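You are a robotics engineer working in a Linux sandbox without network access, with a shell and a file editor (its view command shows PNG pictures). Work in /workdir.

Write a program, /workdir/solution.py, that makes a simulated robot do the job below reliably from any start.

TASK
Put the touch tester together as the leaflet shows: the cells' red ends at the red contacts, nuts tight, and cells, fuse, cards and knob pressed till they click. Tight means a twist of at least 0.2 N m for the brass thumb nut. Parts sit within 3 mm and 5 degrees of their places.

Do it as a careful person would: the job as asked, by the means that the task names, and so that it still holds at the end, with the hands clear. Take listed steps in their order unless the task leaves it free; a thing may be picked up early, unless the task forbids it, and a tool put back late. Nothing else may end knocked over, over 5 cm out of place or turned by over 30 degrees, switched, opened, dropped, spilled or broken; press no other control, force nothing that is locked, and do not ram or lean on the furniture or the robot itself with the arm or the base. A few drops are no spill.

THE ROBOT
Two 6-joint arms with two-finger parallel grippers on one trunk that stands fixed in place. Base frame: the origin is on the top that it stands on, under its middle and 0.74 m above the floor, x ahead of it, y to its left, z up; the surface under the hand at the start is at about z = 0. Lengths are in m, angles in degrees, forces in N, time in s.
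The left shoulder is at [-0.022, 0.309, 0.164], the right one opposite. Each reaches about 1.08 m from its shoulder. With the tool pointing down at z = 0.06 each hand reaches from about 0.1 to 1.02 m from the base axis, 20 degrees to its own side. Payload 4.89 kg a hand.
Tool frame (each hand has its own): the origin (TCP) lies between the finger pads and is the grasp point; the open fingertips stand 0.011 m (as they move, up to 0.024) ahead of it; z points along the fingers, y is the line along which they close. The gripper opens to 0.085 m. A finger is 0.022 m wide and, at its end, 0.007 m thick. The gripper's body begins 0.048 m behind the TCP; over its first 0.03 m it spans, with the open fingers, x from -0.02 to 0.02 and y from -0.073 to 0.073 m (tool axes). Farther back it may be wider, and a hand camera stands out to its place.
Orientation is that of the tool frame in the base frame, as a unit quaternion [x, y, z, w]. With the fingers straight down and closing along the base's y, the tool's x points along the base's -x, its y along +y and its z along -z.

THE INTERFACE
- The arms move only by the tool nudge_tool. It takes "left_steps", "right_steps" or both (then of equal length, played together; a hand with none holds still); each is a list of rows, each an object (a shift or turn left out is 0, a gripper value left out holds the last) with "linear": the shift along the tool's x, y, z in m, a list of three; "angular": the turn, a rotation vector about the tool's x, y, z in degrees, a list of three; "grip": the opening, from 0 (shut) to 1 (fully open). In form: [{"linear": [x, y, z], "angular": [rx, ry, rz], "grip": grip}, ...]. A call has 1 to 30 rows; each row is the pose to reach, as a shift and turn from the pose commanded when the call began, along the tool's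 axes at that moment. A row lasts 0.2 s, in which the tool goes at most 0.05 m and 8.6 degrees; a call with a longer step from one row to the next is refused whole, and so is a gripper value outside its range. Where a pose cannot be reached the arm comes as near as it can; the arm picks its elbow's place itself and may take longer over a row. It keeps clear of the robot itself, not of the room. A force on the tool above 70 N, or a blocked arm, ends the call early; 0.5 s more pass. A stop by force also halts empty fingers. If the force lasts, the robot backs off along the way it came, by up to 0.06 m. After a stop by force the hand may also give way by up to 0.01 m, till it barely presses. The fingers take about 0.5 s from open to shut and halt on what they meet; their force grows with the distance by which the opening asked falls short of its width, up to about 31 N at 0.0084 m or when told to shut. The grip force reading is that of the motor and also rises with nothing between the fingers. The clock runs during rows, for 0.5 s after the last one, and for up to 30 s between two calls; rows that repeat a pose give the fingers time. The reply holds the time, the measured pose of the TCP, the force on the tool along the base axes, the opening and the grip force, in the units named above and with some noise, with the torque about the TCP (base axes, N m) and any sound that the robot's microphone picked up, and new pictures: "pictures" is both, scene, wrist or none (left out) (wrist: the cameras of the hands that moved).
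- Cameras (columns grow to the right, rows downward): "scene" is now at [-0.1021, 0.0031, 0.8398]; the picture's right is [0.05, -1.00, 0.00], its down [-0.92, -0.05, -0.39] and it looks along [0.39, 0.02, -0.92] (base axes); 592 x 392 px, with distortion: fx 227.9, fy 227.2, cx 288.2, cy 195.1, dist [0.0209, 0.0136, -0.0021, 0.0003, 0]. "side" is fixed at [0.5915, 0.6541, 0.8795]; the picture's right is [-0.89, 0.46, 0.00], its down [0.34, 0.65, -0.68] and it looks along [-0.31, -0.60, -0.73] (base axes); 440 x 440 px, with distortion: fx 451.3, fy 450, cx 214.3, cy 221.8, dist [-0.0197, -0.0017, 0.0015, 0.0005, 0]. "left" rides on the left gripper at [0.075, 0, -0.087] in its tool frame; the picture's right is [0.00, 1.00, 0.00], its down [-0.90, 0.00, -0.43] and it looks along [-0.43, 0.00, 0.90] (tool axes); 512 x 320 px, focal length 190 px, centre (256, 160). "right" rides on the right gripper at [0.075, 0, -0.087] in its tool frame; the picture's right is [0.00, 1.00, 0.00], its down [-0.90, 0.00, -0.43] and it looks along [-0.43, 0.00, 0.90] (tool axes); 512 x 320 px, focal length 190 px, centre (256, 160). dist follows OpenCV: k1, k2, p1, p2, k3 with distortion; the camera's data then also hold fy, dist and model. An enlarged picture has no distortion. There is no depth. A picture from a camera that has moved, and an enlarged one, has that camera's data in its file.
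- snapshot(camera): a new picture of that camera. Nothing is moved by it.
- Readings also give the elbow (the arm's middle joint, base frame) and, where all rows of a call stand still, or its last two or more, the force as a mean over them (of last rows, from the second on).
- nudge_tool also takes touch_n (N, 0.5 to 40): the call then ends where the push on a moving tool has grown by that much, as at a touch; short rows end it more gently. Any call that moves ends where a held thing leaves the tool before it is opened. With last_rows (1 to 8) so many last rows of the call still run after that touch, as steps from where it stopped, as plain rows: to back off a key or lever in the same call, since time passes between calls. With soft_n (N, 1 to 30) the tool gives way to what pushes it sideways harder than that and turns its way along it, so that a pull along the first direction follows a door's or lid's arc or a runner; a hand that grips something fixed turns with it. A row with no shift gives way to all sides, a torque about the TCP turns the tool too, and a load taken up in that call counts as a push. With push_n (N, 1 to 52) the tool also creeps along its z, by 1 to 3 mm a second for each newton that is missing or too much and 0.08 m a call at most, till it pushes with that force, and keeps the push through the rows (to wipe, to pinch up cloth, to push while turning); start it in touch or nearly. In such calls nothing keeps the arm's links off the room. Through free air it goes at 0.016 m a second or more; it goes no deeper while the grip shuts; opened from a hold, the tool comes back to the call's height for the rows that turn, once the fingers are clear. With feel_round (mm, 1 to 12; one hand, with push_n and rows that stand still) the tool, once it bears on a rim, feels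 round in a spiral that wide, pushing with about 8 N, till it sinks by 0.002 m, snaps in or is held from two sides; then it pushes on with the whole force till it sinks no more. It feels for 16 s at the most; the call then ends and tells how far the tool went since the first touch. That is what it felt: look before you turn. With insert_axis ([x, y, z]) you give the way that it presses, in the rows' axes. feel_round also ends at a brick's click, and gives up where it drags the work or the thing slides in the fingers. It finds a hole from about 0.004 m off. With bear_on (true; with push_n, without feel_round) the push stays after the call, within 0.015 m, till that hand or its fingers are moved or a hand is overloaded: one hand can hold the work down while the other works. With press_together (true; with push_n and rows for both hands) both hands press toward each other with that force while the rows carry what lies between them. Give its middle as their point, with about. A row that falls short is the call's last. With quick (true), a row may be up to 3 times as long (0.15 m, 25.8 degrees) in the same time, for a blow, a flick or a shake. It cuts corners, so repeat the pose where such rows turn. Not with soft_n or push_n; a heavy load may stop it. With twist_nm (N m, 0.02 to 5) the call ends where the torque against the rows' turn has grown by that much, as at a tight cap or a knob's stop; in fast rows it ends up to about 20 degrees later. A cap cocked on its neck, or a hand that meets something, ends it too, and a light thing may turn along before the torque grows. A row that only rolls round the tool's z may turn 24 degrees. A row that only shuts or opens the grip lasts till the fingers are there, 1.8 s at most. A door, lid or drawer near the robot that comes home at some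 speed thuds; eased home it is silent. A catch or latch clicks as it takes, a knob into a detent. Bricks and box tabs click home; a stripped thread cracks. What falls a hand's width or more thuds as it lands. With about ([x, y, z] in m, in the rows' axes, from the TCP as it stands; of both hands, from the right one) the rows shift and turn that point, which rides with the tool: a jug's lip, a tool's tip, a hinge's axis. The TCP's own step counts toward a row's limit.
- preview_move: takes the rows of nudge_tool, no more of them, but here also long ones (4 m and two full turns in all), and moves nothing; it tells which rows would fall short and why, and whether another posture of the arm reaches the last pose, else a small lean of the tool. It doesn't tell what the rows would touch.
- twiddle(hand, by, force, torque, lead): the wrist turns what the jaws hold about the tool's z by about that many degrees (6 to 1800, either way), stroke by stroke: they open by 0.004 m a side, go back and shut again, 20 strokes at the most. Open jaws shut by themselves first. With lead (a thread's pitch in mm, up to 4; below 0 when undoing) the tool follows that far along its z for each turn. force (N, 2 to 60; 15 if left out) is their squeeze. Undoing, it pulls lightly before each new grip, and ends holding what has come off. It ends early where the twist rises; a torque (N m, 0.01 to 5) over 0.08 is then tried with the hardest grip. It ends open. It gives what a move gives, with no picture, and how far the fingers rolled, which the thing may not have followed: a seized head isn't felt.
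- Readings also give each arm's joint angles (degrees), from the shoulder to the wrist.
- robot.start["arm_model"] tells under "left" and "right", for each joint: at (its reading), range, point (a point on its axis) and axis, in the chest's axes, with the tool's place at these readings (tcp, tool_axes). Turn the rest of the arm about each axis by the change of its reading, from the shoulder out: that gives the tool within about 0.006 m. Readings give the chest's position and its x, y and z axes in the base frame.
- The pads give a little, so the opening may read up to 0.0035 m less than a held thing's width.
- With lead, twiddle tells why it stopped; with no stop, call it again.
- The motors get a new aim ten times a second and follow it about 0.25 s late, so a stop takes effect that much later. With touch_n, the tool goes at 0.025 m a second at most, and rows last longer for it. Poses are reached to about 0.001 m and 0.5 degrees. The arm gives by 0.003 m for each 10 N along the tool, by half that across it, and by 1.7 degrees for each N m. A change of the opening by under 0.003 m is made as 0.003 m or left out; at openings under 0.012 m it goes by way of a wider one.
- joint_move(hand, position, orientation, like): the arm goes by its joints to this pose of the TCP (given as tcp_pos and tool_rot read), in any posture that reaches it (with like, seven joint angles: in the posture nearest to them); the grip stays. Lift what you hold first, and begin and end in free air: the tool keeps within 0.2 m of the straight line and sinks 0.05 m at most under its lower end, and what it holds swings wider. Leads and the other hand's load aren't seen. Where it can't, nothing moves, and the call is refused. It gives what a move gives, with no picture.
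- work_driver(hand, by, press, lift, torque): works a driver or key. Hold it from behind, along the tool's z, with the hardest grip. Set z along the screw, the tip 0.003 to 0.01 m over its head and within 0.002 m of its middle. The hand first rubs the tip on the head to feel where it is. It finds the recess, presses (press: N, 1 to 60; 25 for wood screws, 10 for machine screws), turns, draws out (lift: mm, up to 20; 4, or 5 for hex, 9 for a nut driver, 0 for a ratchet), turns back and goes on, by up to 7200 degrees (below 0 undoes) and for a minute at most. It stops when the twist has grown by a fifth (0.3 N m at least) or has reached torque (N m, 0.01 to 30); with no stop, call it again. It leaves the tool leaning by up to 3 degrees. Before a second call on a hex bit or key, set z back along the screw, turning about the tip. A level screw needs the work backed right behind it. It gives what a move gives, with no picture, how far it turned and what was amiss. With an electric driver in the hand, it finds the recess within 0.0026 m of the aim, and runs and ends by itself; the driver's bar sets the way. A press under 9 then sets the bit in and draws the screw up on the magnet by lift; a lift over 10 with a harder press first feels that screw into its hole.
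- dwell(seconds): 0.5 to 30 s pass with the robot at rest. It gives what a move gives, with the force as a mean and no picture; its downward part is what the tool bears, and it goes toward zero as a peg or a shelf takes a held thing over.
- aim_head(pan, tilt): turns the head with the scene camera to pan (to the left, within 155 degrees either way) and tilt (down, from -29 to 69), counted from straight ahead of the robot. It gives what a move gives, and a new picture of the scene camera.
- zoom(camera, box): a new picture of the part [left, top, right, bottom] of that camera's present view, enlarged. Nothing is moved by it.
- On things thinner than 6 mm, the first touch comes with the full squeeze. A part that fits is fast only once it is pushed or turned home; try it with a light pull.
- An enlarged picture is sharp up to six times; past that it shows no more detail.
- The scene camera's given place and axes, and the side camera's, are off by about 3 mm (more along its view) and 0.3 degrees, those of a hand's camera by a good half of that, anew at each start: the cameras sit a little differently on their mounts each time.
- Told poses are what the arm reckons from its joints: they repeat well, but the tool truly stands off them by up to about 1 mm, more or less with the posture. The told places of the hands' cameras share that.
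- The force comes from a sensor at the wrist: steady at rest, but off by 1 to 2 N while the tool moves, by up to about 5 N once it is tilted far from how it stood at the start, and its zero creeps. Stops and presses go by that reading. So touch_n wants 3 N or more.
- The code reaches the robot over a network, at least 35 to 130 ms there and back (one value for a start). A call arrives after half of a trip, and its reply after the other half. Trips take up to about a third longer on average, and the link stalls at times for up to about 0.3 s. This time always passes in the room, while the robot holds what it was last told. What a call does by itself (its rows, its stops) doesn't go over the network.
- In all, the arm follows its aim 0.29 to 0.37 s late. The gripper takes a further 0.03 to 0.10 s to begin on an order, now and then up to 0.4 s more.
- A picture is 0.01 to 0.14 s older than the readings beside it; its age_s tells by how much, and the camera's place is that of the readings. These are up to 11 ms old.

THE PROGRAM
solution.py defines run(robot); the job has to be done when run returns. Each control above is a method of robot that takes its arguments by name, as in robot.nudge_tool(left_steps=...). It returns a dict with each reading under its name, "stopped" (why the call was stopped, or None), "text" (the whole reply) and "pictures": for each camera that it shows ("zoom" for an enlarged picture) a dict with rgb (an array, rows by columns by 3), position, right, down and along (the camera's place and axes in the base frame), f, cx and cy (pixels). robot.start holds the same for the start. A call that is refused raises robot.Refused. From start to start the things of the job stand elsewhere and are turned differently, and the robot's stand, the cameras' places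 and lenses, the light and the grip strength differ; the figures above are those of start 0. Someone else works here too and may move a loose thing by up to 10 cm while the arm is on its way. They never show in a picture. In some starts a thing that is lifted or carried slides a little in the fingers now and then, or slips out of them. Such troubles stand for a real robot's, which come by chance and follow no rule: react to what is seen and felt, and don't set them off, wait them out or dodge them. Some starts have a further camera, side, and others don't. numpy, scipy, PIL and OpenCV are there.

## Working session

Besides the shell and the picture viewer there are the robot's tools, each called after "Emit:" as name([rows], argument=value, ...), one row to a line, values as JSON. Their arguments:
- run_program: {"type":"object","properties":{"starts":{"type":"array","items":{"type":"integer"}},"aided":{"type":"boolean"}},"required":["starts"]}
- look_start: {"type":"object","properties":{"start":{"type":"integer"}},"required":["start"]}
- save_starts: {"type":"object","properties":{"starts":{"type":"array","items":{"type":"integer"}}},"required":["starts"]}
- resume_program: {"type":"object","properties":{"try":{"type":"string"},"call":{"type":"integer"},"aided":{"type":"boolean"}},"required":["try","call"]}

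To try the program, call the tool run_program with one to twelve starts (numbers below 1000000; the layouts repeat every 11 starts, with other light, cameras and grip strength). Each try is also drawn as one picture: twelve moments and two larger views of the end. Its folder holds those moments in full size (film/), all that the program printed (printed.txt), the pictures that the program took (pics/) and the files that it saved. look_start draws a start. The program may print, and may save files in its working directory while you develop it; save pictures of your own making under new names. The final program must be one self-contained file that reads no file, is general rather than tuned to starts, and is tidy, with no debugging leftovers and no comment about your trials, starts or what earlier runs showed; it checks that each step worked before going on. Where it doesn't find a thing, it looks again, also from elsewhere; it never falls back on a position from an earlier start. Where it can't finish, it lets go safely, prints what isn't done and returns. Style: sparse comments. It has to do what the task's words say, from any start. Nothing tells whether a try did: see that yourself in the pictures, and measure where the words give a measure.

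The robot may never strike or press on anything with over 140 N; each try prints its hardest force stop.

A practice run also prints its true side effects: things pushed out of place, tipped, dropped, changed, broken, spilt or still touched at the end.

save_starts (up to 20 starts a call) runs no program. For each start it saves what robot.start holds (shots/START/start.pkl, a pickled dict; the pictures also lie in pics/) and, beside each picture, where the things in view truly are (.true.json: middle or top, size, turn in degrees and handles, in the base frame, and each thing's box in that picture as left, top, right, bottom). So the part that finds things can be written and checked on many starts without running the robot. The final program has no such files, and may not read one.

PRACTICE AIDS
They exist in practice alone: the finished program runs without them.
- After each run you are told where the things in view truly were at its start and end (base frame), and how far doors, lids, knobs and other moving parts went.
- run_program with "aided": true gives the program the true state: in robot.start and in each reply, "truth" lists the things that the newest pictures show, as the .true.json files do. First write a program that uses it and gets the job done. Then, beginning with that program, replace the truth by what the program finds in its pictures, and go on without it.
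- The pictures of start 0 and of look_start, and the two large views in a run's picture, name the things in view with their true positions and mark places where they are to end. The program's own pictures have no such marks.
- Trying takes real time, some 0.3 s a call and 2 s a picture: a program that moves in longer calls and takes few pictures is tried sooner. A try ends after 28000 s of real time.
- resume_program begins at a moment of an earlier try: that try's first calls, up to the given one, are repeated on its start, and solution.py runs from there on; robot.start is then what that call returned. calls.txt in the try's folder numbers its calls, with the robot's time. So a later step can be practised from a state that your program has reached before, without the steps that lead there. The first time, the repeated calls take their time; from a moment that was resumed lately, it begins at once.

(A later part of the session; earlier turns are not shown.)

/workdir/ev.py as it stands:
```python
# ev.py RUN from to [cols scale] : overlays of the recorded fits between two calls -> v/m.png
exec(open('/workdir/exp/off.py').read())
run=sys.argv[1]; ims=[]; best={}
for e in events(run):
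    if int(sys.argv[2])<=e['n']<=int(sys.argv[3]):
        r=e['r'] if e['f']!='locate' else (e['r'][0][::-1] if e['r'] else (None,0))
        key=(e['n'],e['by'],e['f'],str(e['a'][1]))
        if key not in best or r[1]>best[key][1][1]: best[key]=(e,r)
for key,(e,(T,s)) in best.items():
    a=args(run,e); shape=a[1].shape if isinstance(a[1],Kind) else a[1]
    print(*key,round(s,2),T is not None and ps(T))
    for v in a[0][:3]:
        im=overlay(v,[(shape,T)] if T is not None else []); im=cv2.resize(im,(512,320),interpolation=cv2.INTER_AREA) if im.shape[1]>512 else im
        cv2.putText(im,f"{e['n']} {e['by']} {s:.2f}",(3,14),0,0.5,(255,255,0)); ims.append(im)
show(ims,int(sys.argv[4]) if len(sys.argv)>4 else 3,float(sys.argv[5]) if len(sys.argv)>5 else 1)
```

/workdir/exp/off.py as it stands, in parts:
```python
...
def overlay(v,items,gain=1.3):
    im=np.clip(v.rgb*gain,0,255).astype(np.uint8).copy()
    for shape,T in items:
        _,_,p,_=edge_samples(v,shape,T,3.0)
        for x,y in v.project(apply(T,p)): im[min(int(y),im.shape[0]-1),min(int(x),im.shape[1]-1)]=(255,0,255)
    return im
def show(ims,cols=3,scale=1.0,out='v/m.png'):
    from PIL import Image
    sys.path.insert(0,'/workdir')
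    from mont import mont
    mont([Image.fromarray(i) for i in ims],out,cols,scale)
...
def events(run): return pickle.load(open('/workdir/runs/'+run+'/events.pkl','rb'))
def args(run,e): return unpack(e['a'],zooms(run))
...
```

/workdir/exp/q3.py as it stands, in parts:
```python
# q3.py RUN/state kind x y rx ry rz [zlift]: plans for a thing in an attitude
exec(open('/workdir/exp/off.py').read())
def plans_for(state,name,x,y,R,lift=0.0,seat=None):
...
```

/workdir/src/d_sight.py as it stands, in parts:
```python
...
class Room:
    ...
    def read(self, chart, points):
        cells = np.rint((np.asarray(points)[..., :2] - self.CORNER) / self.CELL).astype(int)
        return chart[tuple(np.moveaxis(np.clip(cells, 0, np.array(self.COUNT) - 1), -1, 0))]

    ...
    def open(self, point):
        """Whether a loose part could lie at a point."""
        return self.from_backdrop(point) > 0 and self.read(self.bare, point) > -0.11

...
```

```bash
cd /workdir && for s in 51 54 48; do echo == $s; grep -n "FORCED DROP card" -A14 runs/032_start$s/log.txt | cut -c1-200 | head -50; done
```

```text
== 51
142:FORCED DROP card [305. 187. 144.]
143-Trying again: the left arm was stopped on its way: forced drop.
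144-   (touch ['[-0.7 -0.3  0.1] F [ 0.1 -0.7  0.6]', '[ 0.3 -0.2 -0.2] F [0.1 0.3 0.6]'] w [0.0, 27.9] )
145- [807] search red card [341. 198.  21.] up [-0.99 -0.09  0.06] true [([331.0, 197.0, 4.0], -73.0, 90)]
146- [813] inspect red card left True [330.8 195.4  49.1] [-173.7  -26.9    5.9] err [-1.8 -0.3 24.1]
147-Trying again: the red card did not come between the pads.
148-   (touch ['[ 0.2 -0.2  0.3] F [0.3 0.4 0.3]', '[ 0.3 -0.2 -0.2] F [0.1 0.3 0.6]'] w [43.9, 27.9] )
149- [831] inspect red card left True [316.6 241.6   1. ] [ 75.4 -51.1  83.1] err [-8.2 24.7  0.3]
150-Trying again: the red card cannot be gripped where it lies.
151-   (touch ['[ 0.2 -0.2  0.3] F [0.3 0.4 0.3]', '[ 0.3 -0.2 -0.2] F [0.1 0.3 0.6]'] w [43.9, 27.9] )
152- [839] inspect red card left True [316.7 242.1   4.1] [ 81.8 -60.2  81.8] err [-8.1 25.   0.1]
153-Trying again: the red card cannot be gripped where it lies.
154-   (touch ['[ 0.2 -0.2  0.3] F [0.3 0.4 0.3]', '[ 0.3 -0.2 -0.2] F [0.1 0.3 0.6]'] w [43.9, 27.9] )
155- [847] inspect red card left True [316.9 242.1   4.1] [ 81.8 -60.2  81.8] err [-7.9 25.   0.1]
156-Trying again: the red card cannot be gripped where it lies.
--
207:FORCED DROP card [280. 120. 132.]
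208-Trying again: the left arm was stopped on its way: forced drop.
209-   (touch ['[ 0.7 -0.8 -0.2] F [-0.4  0.   0.3]', '[ 0.3 -0.2 -0.2] F [0.1 0.3 0.6]'] w [0.0, 27.9] )
210- [1027] search yellow card [291. 161.  65.] up [ 0.04 -0.01  1.  ] true [([291.0, 160.0, 65.0], -76.0, 2)]
211- [1033] inspect yellow card left True [290.9 162.3  43. ] [  1.3   1.3 -76. ] err [-0.   1.7 -1. ]
212- [1042] took left w8.1/8.2 lean 2 c4
213- [1052] gauge 0.76 slide [ 0.2  0.  -1.2] [ 0.  -0.3 -0.1] err [ 0.4  0.4 -0.3]
214-  [1056] nudge_tool | heard: snap
215- [1056] insert True touch [ 0.4 -0.1 -0.9] F [ 2.2  0.8 11.2] end [ 0.4 -0.1 -0.9] F [ 2.2  0.8 11.2] heard: snap
216- [1069] pressed left h -0.8 clicked True
217-== s10 1069
218-## 10 white card
219- [1075] inspect white card left False [371.4  51.8   2.6] [ 1.2  1.1 89.6] err [ 113.  -305.2   19.6]
220- [1084] inspect white card right False [371.4  51.8   2.6] [ 1.2  1.1 89.6] err [ 113.  -305.2   19.6]
221- [1145] search white card [258. 359.   5.] up [-0.99  0.02 -0.11] true [([259.0, 357.0, 4.0], 156.0, 90)]
== 54
134:FORCED DROP card [ 356. -262.  139.]
135-Trying again: the right arm was stopped on its way: forced drop.
136-   (touch ['[-0.5 -0.3  0.2] F [0.3 0.5 0.5]', '[-0.  -0.2  0.1] F [ 0.1 -0.8  1.2]'] w [38.0, 0.0] )
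137- [789] search red card [ 443. -259.    4.] up [-1.  0. -0.] true [([454.0, -271.0, 4.0], -45.0, 90)]
138- [795] inspect red card right True [ 486.7 -303.8    1.1] [-94.   38.5 104.7] err [ 18.  -17.9  -0.5]
139-Trying again: the red card cannot be gripped where it lies.
140-   (touch ['[-0.5 -0.3  0.2] F [0.3 0.5 0.5]', '[-0.  -0.2  0.1] F [ 0.1 -0.8  1.2]'] w [38.0, 0.0] )
141- [804] inspect red card right True [ 473.2 -291.3    6.4] [-105.7   43.7   94.8] err [ 4.7 -5.1  0.3]
142-Trying again: the red card cannot be gripped where it lies.
143-   (touch ['[-0.5 -0.3  0.2] F [0.3 0.5 0.5]', '[-0.  -0.2  0.1] F [ 0.1 -0.8  1.2]'] w [38.0, 0.0] )
144- [813] inspect red card right True [ 468.6 -285.2    9.9] [-110.2   54.3   95.8] err [0.1 0.5 1.9]
145-Trying again: the red card cannot be gripped where it lies.
146-   (touch ['[-0.5 -0.3  0.2] F [0.3 0.5 0.5]', '[-0.  -0.2  0.1] F [ 0.1 -0.8  1.2]'] w [38.0, 0.0] )
147- [822] inspect red card right True [ 486.5 -304.2    4.1] [-100.2   42.5  100.2] err [ 17.9 -18.    0.1]
148-Trying again: the red card cannot be gripped where it lies.
--
189:FORCED DROP card [ 358. -112.  132.]
190-Trying again: the right arm was stopped on its way: forced drop.
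191-   (touch ['[-0.5 -0.3  0.2] F [0.3 0.5 0.5]', '[-0.1 -0.3  0.7] F [0.7 0.  1.8]'] w [38.0, 0.0] )
192- [955] search blue card [362. -71.  40.] up [ 0.96 -0.11  0.25] true [([361.0, -97.0, 43.0], -162.0, 90)]
193- [961] inspect blue card right True [ 359.3 -136.7   38.7] [-65.8 -69.4 -74.7] err [ -1.3 -18.7  -3.2]
194-Trying again: the blue card cannot be gripped where it lies.
195-   (touch ['[-0.5 -0.3  0.2] F [0.3 0.5 0.5]', '[-0.1 -0.3  0.7] F [0.7 0.  1.8]'] w [38.0, 0.0] )
196- [969] inspect blue card right True [ 358.2 -134.3   39.1] [-65.9 -62.6 -76.4] err [ -1.4 -16.5  -1.1]
197- [978] took right w30/30.0 lean 52 c32
198- [985] unit moved [ 0.7  1.3 -0. ] [-0.  -0.1  0. ]
199- [989] gauge 0.36 slide [-4.5 -0.   2.2] [-0.1 16.9  0. ] err [ -0.    1.2 -16.6]
200- [993] insert True touch [0.5 0.3 4.3] F [ 1.4 -1.1  1.6] end [0.5 0.3 4.3] F [ 1.4 -1.1  1.6] 
201-Trying again: the blue card does not seem to sit in its seat.
202-   (touch ['[-0.5 -0.3  0.2] F [0.3 0.5 0.5]', '[ 0.1  0.2 -5.2] F [ 1.  -0.1  0.8]'] w [38.0, 0.0] )
203- [1011] inspect blue card right True [ 323.2 -153.    18.9] [-25.7 -22.8 -91.3] err [-0.8 -0.3  0. ]
== 48
174:FORCED DROP card [ 337. -218.  138.]
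175-Trying again: the right arm was stopped on its way: forced drop.
176-   (touch ['[-0.3  0.7  0.3] F [0.3 0.1 1.5]', '[-0.4 -0.3 -0.2] F [-0.7  1.2 -0.1]'] w [37.8, 0.0] )
177- [1029] search blue card [ 417. -154.   21.] up [-0.08  0.81 -0.58] true [([438.0, -150.0, 4.0], -138.0, 90)]
178- [1035] inspect blue card right True [ 416.6 -168.6    5.8] [-34.8  90.6  31. ] err [-5.7 -4.7 -0.2]
179-Trying again: the blue card cannot be gripped where it lies.
180-   (touch ['[-0.3  0.7  0.3] F [0.3 0.1 1.5]', '[-0.4 -0.3 -0.2] F [-0.7  1.2 -0.1]'] w [37.8, 0.0] )
181- [1043] inspect blue card right True [ 403.4 -180.7    4. ] [-33.   85.5  33. ] err [-19.  -16.6   0.1]
182-Trying again: the blue card cannot be gripped where it lies.
183-   (touch ['[-0.3  0.7  0.3] F [0.3 0.1 1.5]', '[-0.4 -0.3 -0.2] F [-0.7  1.2 -0.1]'] w [37.8, 0.0] )
184- [1051] inspect blue card right True [ 403.5 -180.8    4.1] [-33.1  85.5  33.1] err [-18.9 -16.6   0.1]
185-Trying again: the blue card cannot be gripped where it lies.
186-   (touch ['[-0.3  0.7  0.3] F [0.3 0.1 1.5]', '[-0.4 -0.3 -0.2] F [-0.7  1.2 -0.1]'] w [37.8, 0.0] )
187- [1059] inspect blue card right True [ 453.6 -134.9    4.1] [ 102.7   39.6 -102.7] err [0.1 1.  0.1]
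188-Trying again: the blue card cannot be gripped where it lies.
--
238:FORCED DROP card [271. -85. 101.]
239-Trying again: the white card slipped out of the fingers.
240-   (touch ['[-0.3  0.7  0.3] F [0.3 0.1 1.5]', '[ 0.4  1.2 20. ] F [-1.   2.1  1.9]'] w [37.8, 0.0] )
241-Stopped SKIP white card the white card cannot be found [([269.0, -99.0, 54.0], -5.0, 90)]
242-== f2 1373
243-== s11 1373
244-## 11 knob
245- [1381] inspect knob left True [402.9 341.8   0. ] [ 0.  -0.   6.1] err [-0.1 -0.2  0. ]
246- [1390] took left w21.7/21.8 lean 0 c0
247-FORCED DROP knob [286. -95. 108.]
248-Trying again: the left arm was stopped on its way: forced drop.
249-   (touch ['[ 0.1  0.1 -0.1] F [ 0.5 -0.5  2.5]', '[ 0.4  1.2 20. ] F [-1.   2.1  1.9]'] w [0.0, 0.0] )
250- [1409] search knob [ 290. -115.   50.] up [-0.93  0.    0.37] true [([290.0, -115.0, 50.0], -110.0, 89)]
251- [1415] inspect knob right False [ 296.8 -117.4   47. ] [-93.3  12.5 138.3] err [-0.4 -0.4 -0. ]
252- [1423] inspect knob left False [ 296.8 -117.4   47. ] [-93.3  12.5 138.3] err [-0.4 -0.4 -0. ]
```

```bash
cd /workdir && python ev.py 032_start51 800 840 4 0.8
```

```text
807 search locate {'kind': 'red card'} 0.25 [361.  204.2  19.6] [ 116.3   21.9 -124.8]
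813 sighting refine {'kind': 'red card'} 0.25 [364.4 205.4  22.3] [ 117.7   23.2 -122.5]
813 inspect locate {'kind': 'red card'} 0.28 [330.8 195.4  49.1] [-173.7  -26.9    5.9]
817 sharpen refine {'kind': 'red card'} 0.25 [329.1 195.9  49.1] [-173.7  -27.3    5.9]
831 sighting refine {'kind': 'red card'} 0.14 [319.3 190.4  50.9] [-26.7 177.2   7.7]
831 inspect locate {'kind': 'red card'} 0.29 [316.6 241.6   1. ] [ 75.4 -51.1  83.1]
839 sighting refine {'kind': 'red card'} 0.36 [316.7 242.1   4.6] [ 82.4 -60.3  81.1]
839 inspect locate {'kind': 'red card'} 0.32 [316.8 242.1   6.6] [ 58.4  79.9 -55.5]
```

View /workdir/v/m.png

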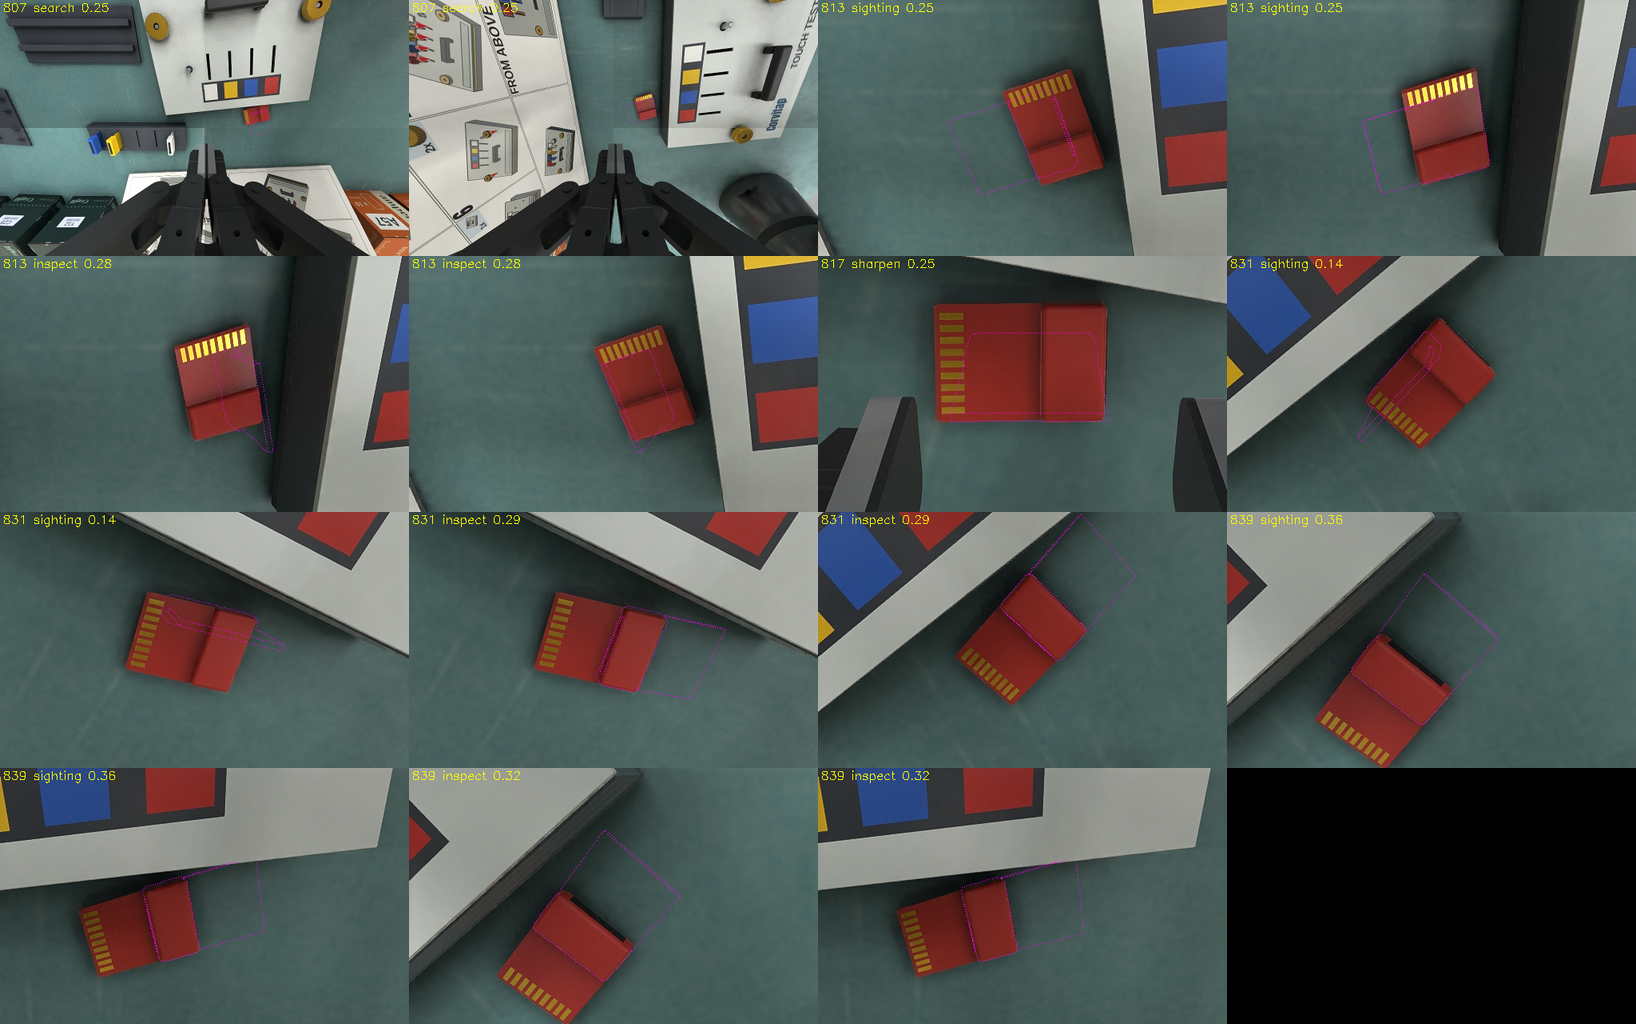

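```bash
cd /workdir && sed -n 218,240p runs/032_start51/log.txt | cut -c1-170; grep -h "slipped out" runs/02[89]*/log.txt runs/03[01]*/log.txt | sort | uniq -c; for s in 44 46 50 52 53; do echo == $s; grep -n "SKIP" -B3 runs/032_start$s/log.txt | grep -v touch | cut -c1-170; done
```

```text
## 10 white card
 [1075] inspect white card left False [371.4  51.8   2.6] [ 1.2  1.1 89.6] err [ 113.  -305.2   19.6]
 [1084] inspect white card right False [371.4  51.8   2.6] [ 1.2  1.1 89.6] err [ 113.  -305.2   19.6]
 [1145] search white card [258. 359.   5.] up [-0.99  0.02 -0.11] true [([259.0, 357.0, 4.0], 156.0, 90)]
 [1153] inspect white card left True [278.6 349.4   8.9] [-124.7   27.6  106.1] err [0.6 0.6 1.4]
 [1162] took left w30/30.3 lean 28 c15
 [1166] gauge 0.15 slide [-1.6 -0.2  0.9] [-0.2  5.1  0.3] err [-0.2 -0.6  0.3]
 [1170] laid down at [333. -55.]
 [1179] inspect white card right True [318.5 -77.8   6.6] [-99.3 -53.8 -87.2] err [-0.2 -1.2 -0. ]
 [1188] took right w30/29.9 lean 7 c4
 [1195] gauge 0.47 slide [0.6 0.  0.4] [ 0.1 -1.9 -0. ] err [-0.2 -0.7 -0.4]
Trying again: the white card was missed in passing it on.
   (touch ['[ 109.6 -462.2  114.1] F [ 1.2 -0.2  3.4]', '[0.5 0.1 0.3] F [-1.7  0.6  1.4]'] w [16.7, 29.9] )
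 [1213] gauge 0.34 slide [0.7 0.  0.4] [ 0.1 -1.6 -0.1] err [-0.6 -0.2 -0.4]
 [1217] laid down at [330. -90.]
Trying again: the white card would not go into its seat.
   (touch ['[ 109.6 -462.2  114.1] F [ 1.2 -0.2  3.4]', '[ -1.1 -33.    3.2] F [-1.8 -0.1  2.2]'] w [16.7, 43.9] )
 [1225] inspect white card right True [330.8 -68.2   5.8] [ 73.4  74.1 -67.7] err [-0.4 -0.2 -0.3]
 [1238] took left w30/29.9 lean 6 c5
 [1245] gauge 0.55 slide [-0.6 -0.   0.2] [-0.2  1.7  0.2] err [ 0.1 -0.7 -0.2]
Trying again: the white card was missed in passing it on.
   (touch ['[ 0.1 -0.   0.4] F [-0.3 -0.3  0.6]', '[-42.4 254.7 116.1] F [-0.2 -1.5  1.4]'] w [29.9, 16.7] )
 [1261] gauge 0.36 slide [-0.1  0.   0.1] [-0.   1.9  0. ] err [-0.4 -0.3 -0.5]
      2 Trying again: the cell slipped out of the fingers.
      1 Trying again: the knob slipped out of the fingers.
      1 Trying again: the red card slipped out of the fingers.
== 44
81- [385] inspect cell right True [ 224.4 -149.7   17.9] [-0.  -0.5 -1.6] err [-1.   0.3  0.9]
82-Trying again: the cell cannot be gripped where it lies.
84:Stopped SKIP cell the cell could not be fitted [([241.0, -126.0, 21.0], 2.0, 5), ([225.0, -150.0, 17.0], -2.0, 135)]
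--
136- [582] inspect fuse right True [329.7 -74.7  10.8] [ 114.5   20.7 -117.8] err [-0.6 -0.2  0.1]
137-Trying again: the fuse cannot be gripped where it lies.
139:Stopped SKIP fuse the fuse could not be fitted [([321.0, -78.0, 11.0], -109.0, 90)]
--
249-FORCED DROP card [295. -40. 128.]
250-Trying again: the right arm was stopped on its way: forced drop.
252:Stopped SKIP yellow card the yellow card cannot be found [([293.0, -19.0, 43.0], -72.0, 90)]
--
269- [1595] search white card [533. 297.  11.] up [-1.    0.02  0.02] true [([322.0, -40.0, 41.0], 2.0, 0)]
270- [1597] inspect white card left False [554.  296.2  10.7] [ 126.2   -2.3 -128.3] err [211.  336.6 -29.9]
271- [1597] inspect white card right False [554.  296.2  10.7] [ 126.2   -2.3 -128.3] err [211.  336.6 -29.9]
272:Stopped SKIP white card the white card cannot be found [([322.0, -40.0, 41.0], 2.0, 0)]
== 46
98- [518] inspect fuse left True [361.4 153.9   7.6] [ 19.9  58.9 -33.4] err [-0.6 -1.3  1.4]
99-Trying again: the fuse cannot be gripped where it lies.
101:Stopped SKIP fuse the fuse could not be fitted [([369.0, 150.0, 11.0], -174.0, 90)]
--
290- [1634] inspect knob left False [ 152.1 -249.2   13.2] [-139.4   67.4   50.7] err ?
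291-Trying again: the knob cannot be made out.
293:Stopped SKIP knob the knob could not be fitted []
== 50
161-FORCED DROP card [360. -39. 132.]
162-Trying again: the right arm was stopped on its way: forced drop.
164:Stopped SKIP yellow card the yellow card cannot be found [([367.0, -43.0, 43.0], -118.0, 90)]
== 52
150- [875] search yellow card [212. -46.  25.] up [ 0.42 -0.    0.91] true [([305.0, -152.0, 22.0], -173.0, 90)]
151- [881] inspect yellow card right False [213.3 -37.7   5.9] [ 17.  -20.8  77.3] err [-93.4 105.6   3. ]
152- [891] inspect yellow card left False [213.3 -37.7   5.9] [ 17.  -20.8  77.3] err [-93.4 105.6   3. ]
153:Stopped SKIP yellow card the yellow card cannot be found [([305.0, -152.0, 22.0], -173.0, 90)]
--
213- [1239] inspect knob left True [ 41.9 551.5  10.9] [ 12.3  89.4 -12.3] err [ 2.6 -1.7 -0.1]
214-Trying again: the knob cannot be gripped where it lies.
216:Stopped SKIP knob the knob could not be fitted [([47.0, 551.0, 11.0], 62.0, 85)]
== 53
179- [972] inspect blue card left True [255.5 167.3  43.4] [ 63.4 -74.1  62. ] err [-0.8  0.6 -0. ]
180-Trying again: the blue card cannot be gripped where it lies.
182:Stopped SKIP blue card the blue card could not be fitted [([253.0, 146.0, 43.0], -176.0, 90)]
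--
189-FORCED DROP card [228. 167. 100.]
190-Trying again: the yellow card slipped out of the fingers.
192:Stopped SKIP yellow card the yellow card cannot be found [([183.0, 146.0, 43.0], -180.0, 90)]
--
255- [1404] inspect knob left True [226.7 222.5  48.6] [ 89.8  46.  -98. ] err [-1.   1.  -0.7]
256-Trying again: the knob cannot be gripped where it lies.
258:Stopped SKIP knob the knob could not be fitted [([223.0, 215.0, 50.0], 156.0, 85)]
```

```bash
cd /workdir && cat > /tmp/a.py <<'E'
exec(open('/workdir/exp/off.py').read())
ims=[]
for run,n in (('032_start44',385),('032_start44',582),('032_start46',518),('032_start48',1059),('032_start48',1415),('032_start52',1239),('032_start53',972),('032_start53',1404)):
    es=[e for e in events(run) if e['n']==n and e['f']=='refine']
    e=max(es,key=lambda e:e['r'][1]); a=args(run,e)
    for v in a[0][:2]:
        im=overlay(v,[(a[1].shape,e['r'][0])]); im=cv2.resize(im,(512,320),interpolation=cv2.INTER_AREA)
        cv2.putText(im,f"{run[-2:]} {n} {e['r'][1]:.2f}",(3,14),0,0.5,(255,255,0)); ims.append(im)
show(ims,4,0.8)
E
python /tmp/a.py; ls runs/032_start44 runs/032_start46
```

```text
runs/032_start44:
calls.txt
events.pkl
f10.st
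f2.st
f3.st
f9.st
film
film.png
log.txt
pics
printed.txt
s1.st
s10.st
s11.st
s12.st
s2.st
s3.st
s4.st
s5.st
s6.st
s7.st
s8.st
s9.st
solution.py

runs/032_start46:
calls.txt
events.pkl
f1.st
f9.st
film
film.png
log.txt
pics
printed.txt
s1.st
s10.st
s11.st
s12.st
s2.st
s3.st
s4.st
s5.st
s6.st
s7.st
s8.st
s9.st
solution.py
```

View /workdir/v/m.png

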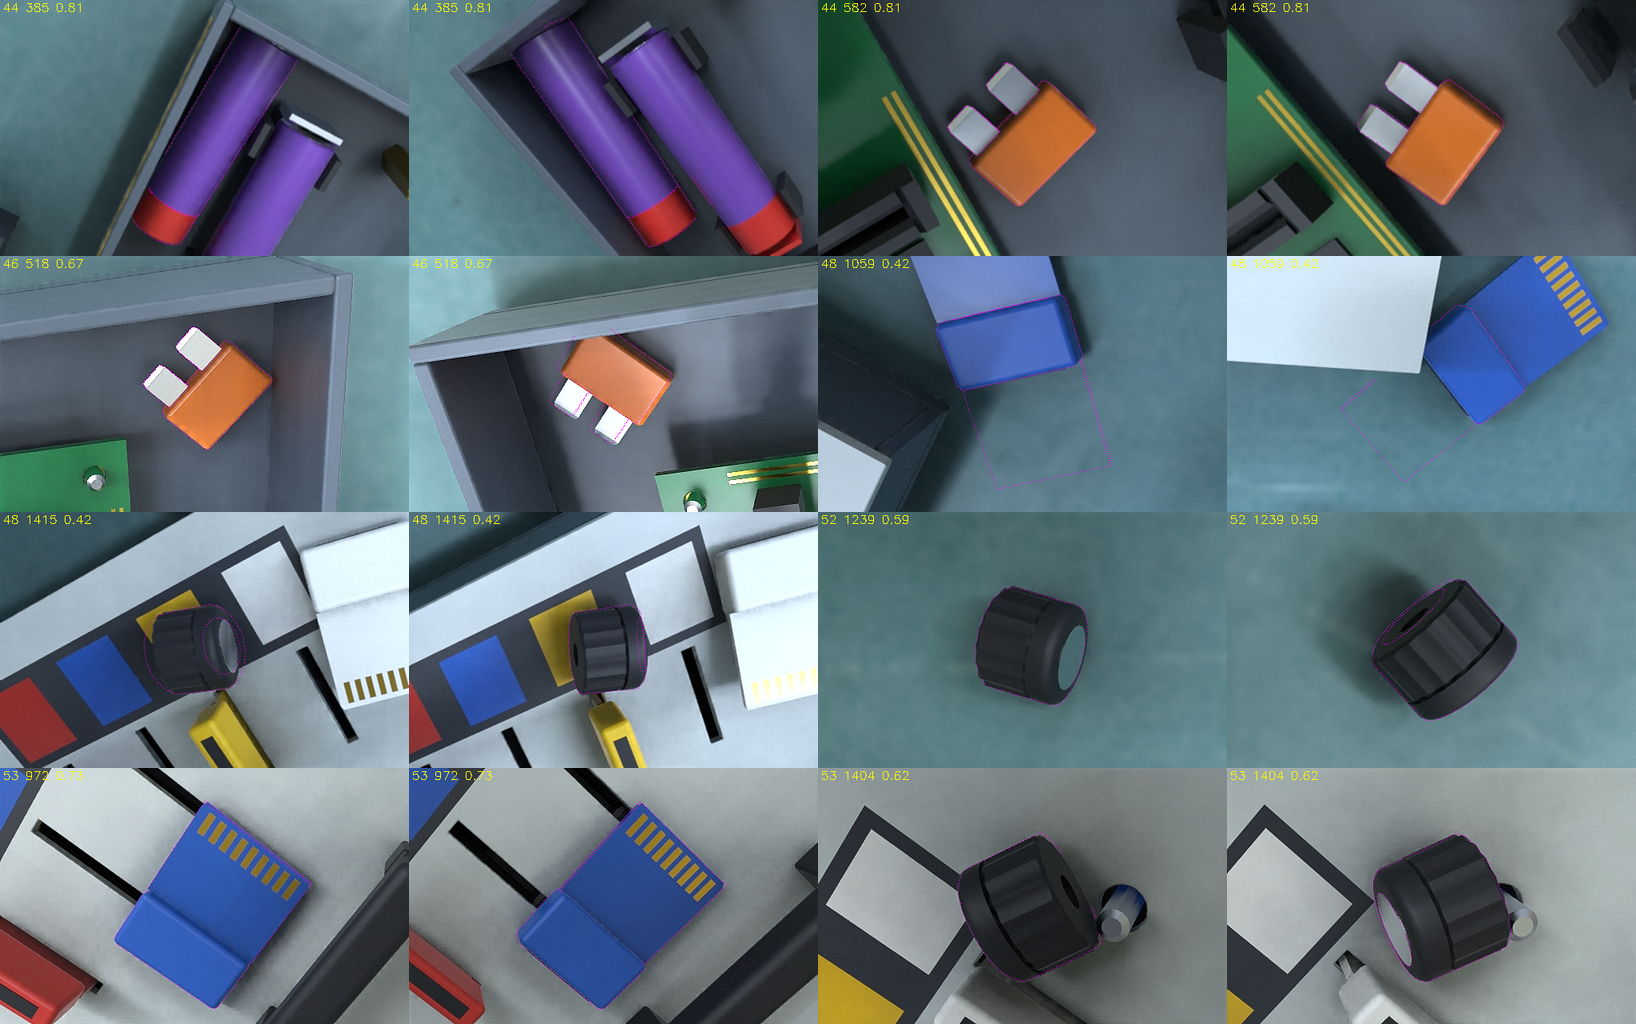

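```bash
cd /workdir && python ev.py 032_start51 1186 1256 4 0.8; sed -n 240,256p runs/032_start51/log.txt | cut -c1-170
```

```text
1195 gauge refine {'kind': 'white card'} 0.65 [ 382.2 -135.5   98.1] [-45.6  30.1 120. ]
1199 pass_on refine {'kind': 'white card'} 0.31 [ 380.4 -136.4   95.1] [-43.7  29.1 120.4]
1213 gauge refine {'kind': 'white card'} 0.58 [330.  -65.5  52.8] [ 65.9  66.2 -71.2]
1225 sighting refine {'kind': 'white card'} 0.7 [330.8 -68.2   5.8] [ 73.4  74.1 -67.7]
1225 inspect locate {'kind': 'white card'} 0.27 [296.4 -81.   19.8] [ 1.2 89.5 -0.5]
1233 sharpen refine {'kind': 'white card'} 0.7 [330.3 -67.8   5.7] [ 72.6  74.  -67.4]
1245 gauge refine {'kind': 'white card'} 0.77 [310.8 237.3  99.7] [  47.4   31.3 -119.3]
1249 pass_on refine {'kind': 'white card'} 0.29 [311.9 234.8 100. ] [  48.7   31.3 -118.4]
 [1261] gauge 0.36 slide [-0.1  0.   0.1] [-0.   1.9  0. ] err [-0.4 -0.3 -0.5]
 [1265] laid down at [329. -91.]
Trying again: the white card would not go into its seat.
   (touch ['[-1.   0.7  1.7] F [-0.2  0.1  0.9]', '[-42.4 254.7 116.1] F [-0.2 -1.5  1.4]'] w [43.9, 16.7] )
 [1276] inspect white card right True [330.  -70.    6.3] [ 74.9  73.5 -68.4] err [ 0.2 -0.9 -0. ]
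 [1288] took left w30/29.9 lean 6 c5
 [1294] gauge 0.60 slide [-0.4 -0.   0. ] [-0.2  0.6  0.2] err [0.6 0.6 0.5]
Trying again: the white card was missed in passing it on.
   (touch ['[-0.1  0.  -0. ] F [-0.3 -0.4  0.2]', '[-40.9 257.5 116.2] F [-0.7 -1.4  1.9]'] w [29.9, 16.7] )
 [1310] gauge 0.35 slide [-0.5 -0.   0.1] [-0.5  0.8  0.3] err [-0.   0.6  0.1]
 [1314] laid down at [330. -91.]
Trying again: the white card would not go into its seat.
   (touch ['[1.7 2.2 3.3] F [-0.1 -0.2  1.2]', '[-40.9 257.5 116.2] F [-0.7 -1.4  1.9]'] w [43.9, 16.7] )
 [1326] inspect white card right True [330.  -71.1   6.6] [ 73.8 -72.5  65.6] err [-0.1 -1.   0.5]
 [1335] took right w30/29.9 lean 6 c5
 [1342] gauge 0.45 slide [-0.2  0.  -2. ] [  0.1 -20.5  -0.4] err [ 2.3 -3.4  0.4]
Trying again: the white card was missed in passing it on.
```

View /workdir/v/m.png

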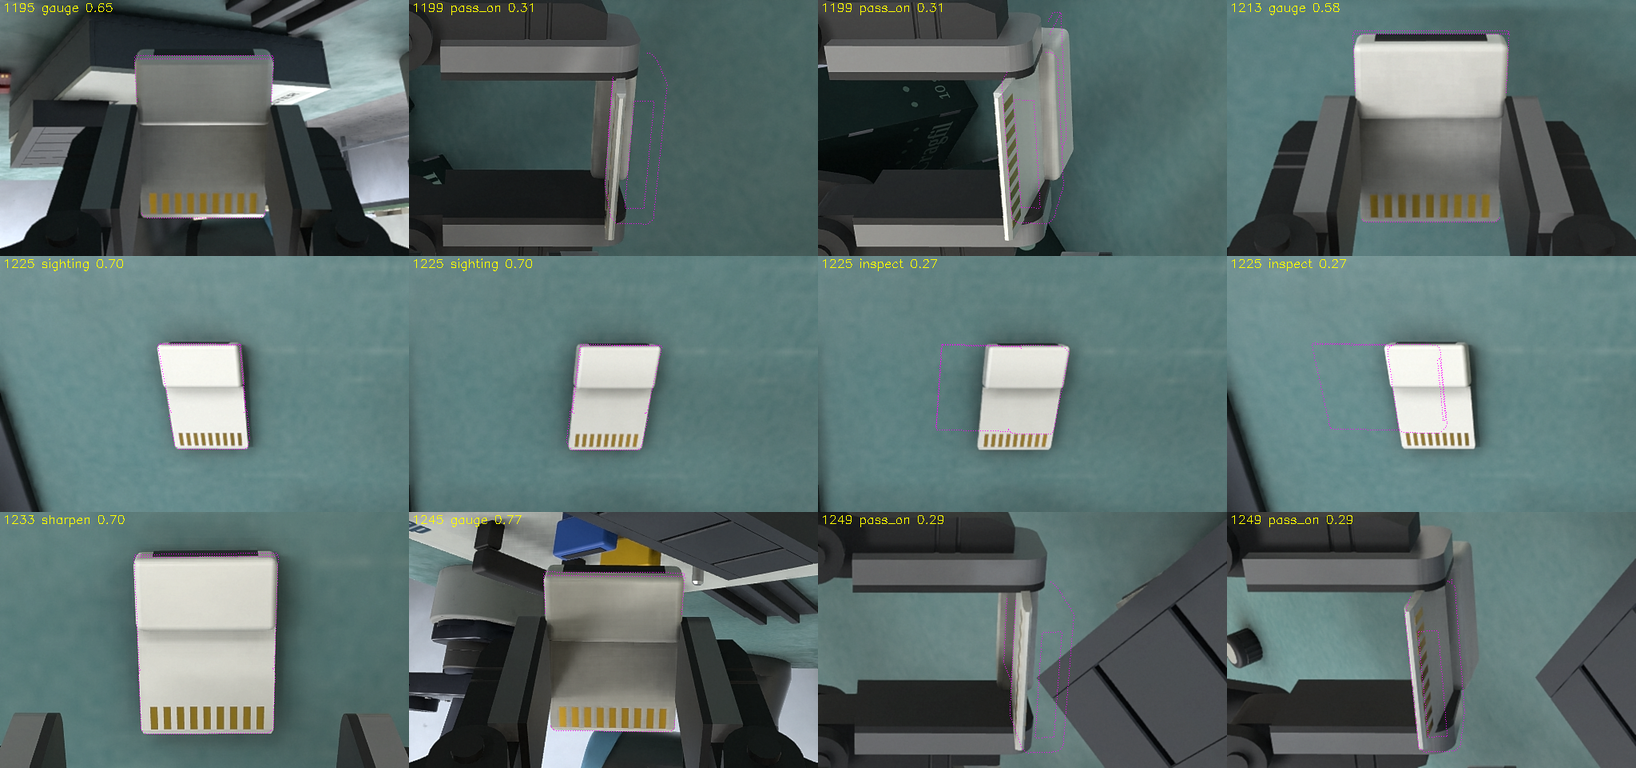

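```bash
cd /workdir && sed -n 256,275p runs/032_start51/log.txt | cut -c1-170; sed -n 1195,1208p runs/032_start51/calls.txt; sed -n 222,262p runs/032_start46/log.txt | grep -v touch | cut -c1-150 | head -24
```

```text
Trying again: the white card was missed in passing it on.
   (touch ['[ 24.    2.6 113.6] F [0.9 0.1 4. ]', '[-0.7  0.1  0.4] F [-1.8  0.2  1.9]'] w [16.7, 29.9] )
 [1359] gauge 0.33 slide [-0.1 -0.1 -2.9] [ -0.  -26.    0.1] err [-0.7  1.1  4.1]
 [1363] laid down at [330. -92.]
Trying again: the white card would not go into its seat.
   (touch ['[ 24.    2.6 113.6] F [0.9 0.1 4. ]', '[0.  1.6 2.8] F [-2.1  0.5  2.7]'] w [16.7, 43.9] )
 [1371] inspect white card right True [ 329.6 -128.9    5.2] [-73.2  72.7  66.2] err [ -0.3 -15.   -0.7]
Trying again: the white card cannot be gripped where it lies.
   (touch ['[ 24.    2.6 113.6] F [0.9 0.1 4. ]', '[0.  1.6 2.8] F [-2.1  0.5  2.7]'] w [16.7, 43.9] )
 [1379] inspect white card right True [ 329.6 -114.1    4.1] [-69.4 -69.2 -69.4] err [-0.3 -0.1  0.1]
 [1392] took left w30/29.9 lean 0 c1
 [1398] gauge 0.75 slide [-0.2  0.  -0.4] [0.  0.6 0. ] err [-0.   0.4  0.1]
 [1409] passed w8.2
 [1416] unit moved [ 0.9 -0.1 -0.7] [ 0.  -0.1 -0.1]
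 [1420] gauge 0.64 slide [-0.1  0.  -0.9] [ 0.3 -0.8 -0.1] err [-0.6 -0.3 -0.1]
  [1424] nudge_tool | heard: snap
 [1424] insert True touch [0.7 0.4 0.6] F [-1.4  0.9  3.9] end [0.7 0.4 0.6] F [-1.4  0.9  3.9] heard: snap
 [1437] pressed right h -0.8 clicked True
== s11 1437
## 11 knob
1195 2038.1 s zoom
1196 2039.9 s nudge_tool
1197 2040.0 s zoom
1198 2041.6 s nudge_tool
1199 2041.7 s zoom
1200 2043.2 s nudge_tool
1201 2045.3 s nudge_tool
1202 2047.0 s nudge_tool
1203 2048.8 s nudge_tool
1204 2050.1 s nudge_tool
1205 2051.2 s dwell
1206 2052.4 s dwell
1207 2052.5 s preview_move
1208 2056.6 s nudge_tool
 [1145] inspect knob right True [332.   92.6  62. ] [ 72.8  81.5 -58.8] err ?
Trying again: the knob cannot be gripped where it lies.
 [1157] inspect knob left False [332.   92.6  62. ] [ 72.8  81.5 -58.8] err ?
 [1167] inspect knob right True [337.2  90.   54.7] [ 73.6  83.4 -57.3] err ?
Trying again: the knob cannot be gripped where it lies.
 [1177] inspect knob left False [337.2  90.   54.7] [ 73.6  83.4 -57.3] err ?
 [1185] inspect knob right True [337.3  89.2  55.9] [ 74.3  82.5 -58.3] err ?
Trying again: the knob cannot be gripped where it lies.
 [1195] inspect knob left False [337.3  89.2  55.9] [ 74.3  82.5 -58.3] err ?
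 [1203] inspect knob right True [337.8  89.4  55.7] [ 75.7  81.5 -59.5] err ?
Trying again: the knob cannot be gripped where it lies.
 [1213] inspect knob left False [337.8  89.4  55.7] [ 75.7  81.5 -59.5] err ?
 [1221] inspect knob right True [337.3  89.5  55.1] [ 73.4  82.4 -58.2] err ?
Trying again: the knob cannot be gripped where it lies.
 [1231] inspect knob left False [337.3  89.5  55.1] [ 73.4  82.4 -58.2] err ?
 [1239] inspect knob right True [337.6  89.4  54.8] [ 74.5  82.7 -58.2] err ?
Trying again: the knob cannot be gripped where it lies.
 [1250] inspect knob left False [337.6  89.4  54.8] [ 74.5  82.7 -58.2] err ?
 [1259] inspect knob right True [337.5  89.3  55.5] [ 74.9  82.5 -58.4] err ?
Trying again: the knob cannot be gripped where it lies.
 [1269] inspect knob left False [337.5  89.3  55.5] [ 74.9  82.5 -58.4] err ?
 [1277] inspect knob right True [337.4  89.   56.3] [ 75.   82.6 -58.3] err ?
Trying again: the knob cannot be gripped where it lies.
 [1287] inspect knob left False [337.4  89.   56.3] [ 75.   82.6 -58.3] err ?
```

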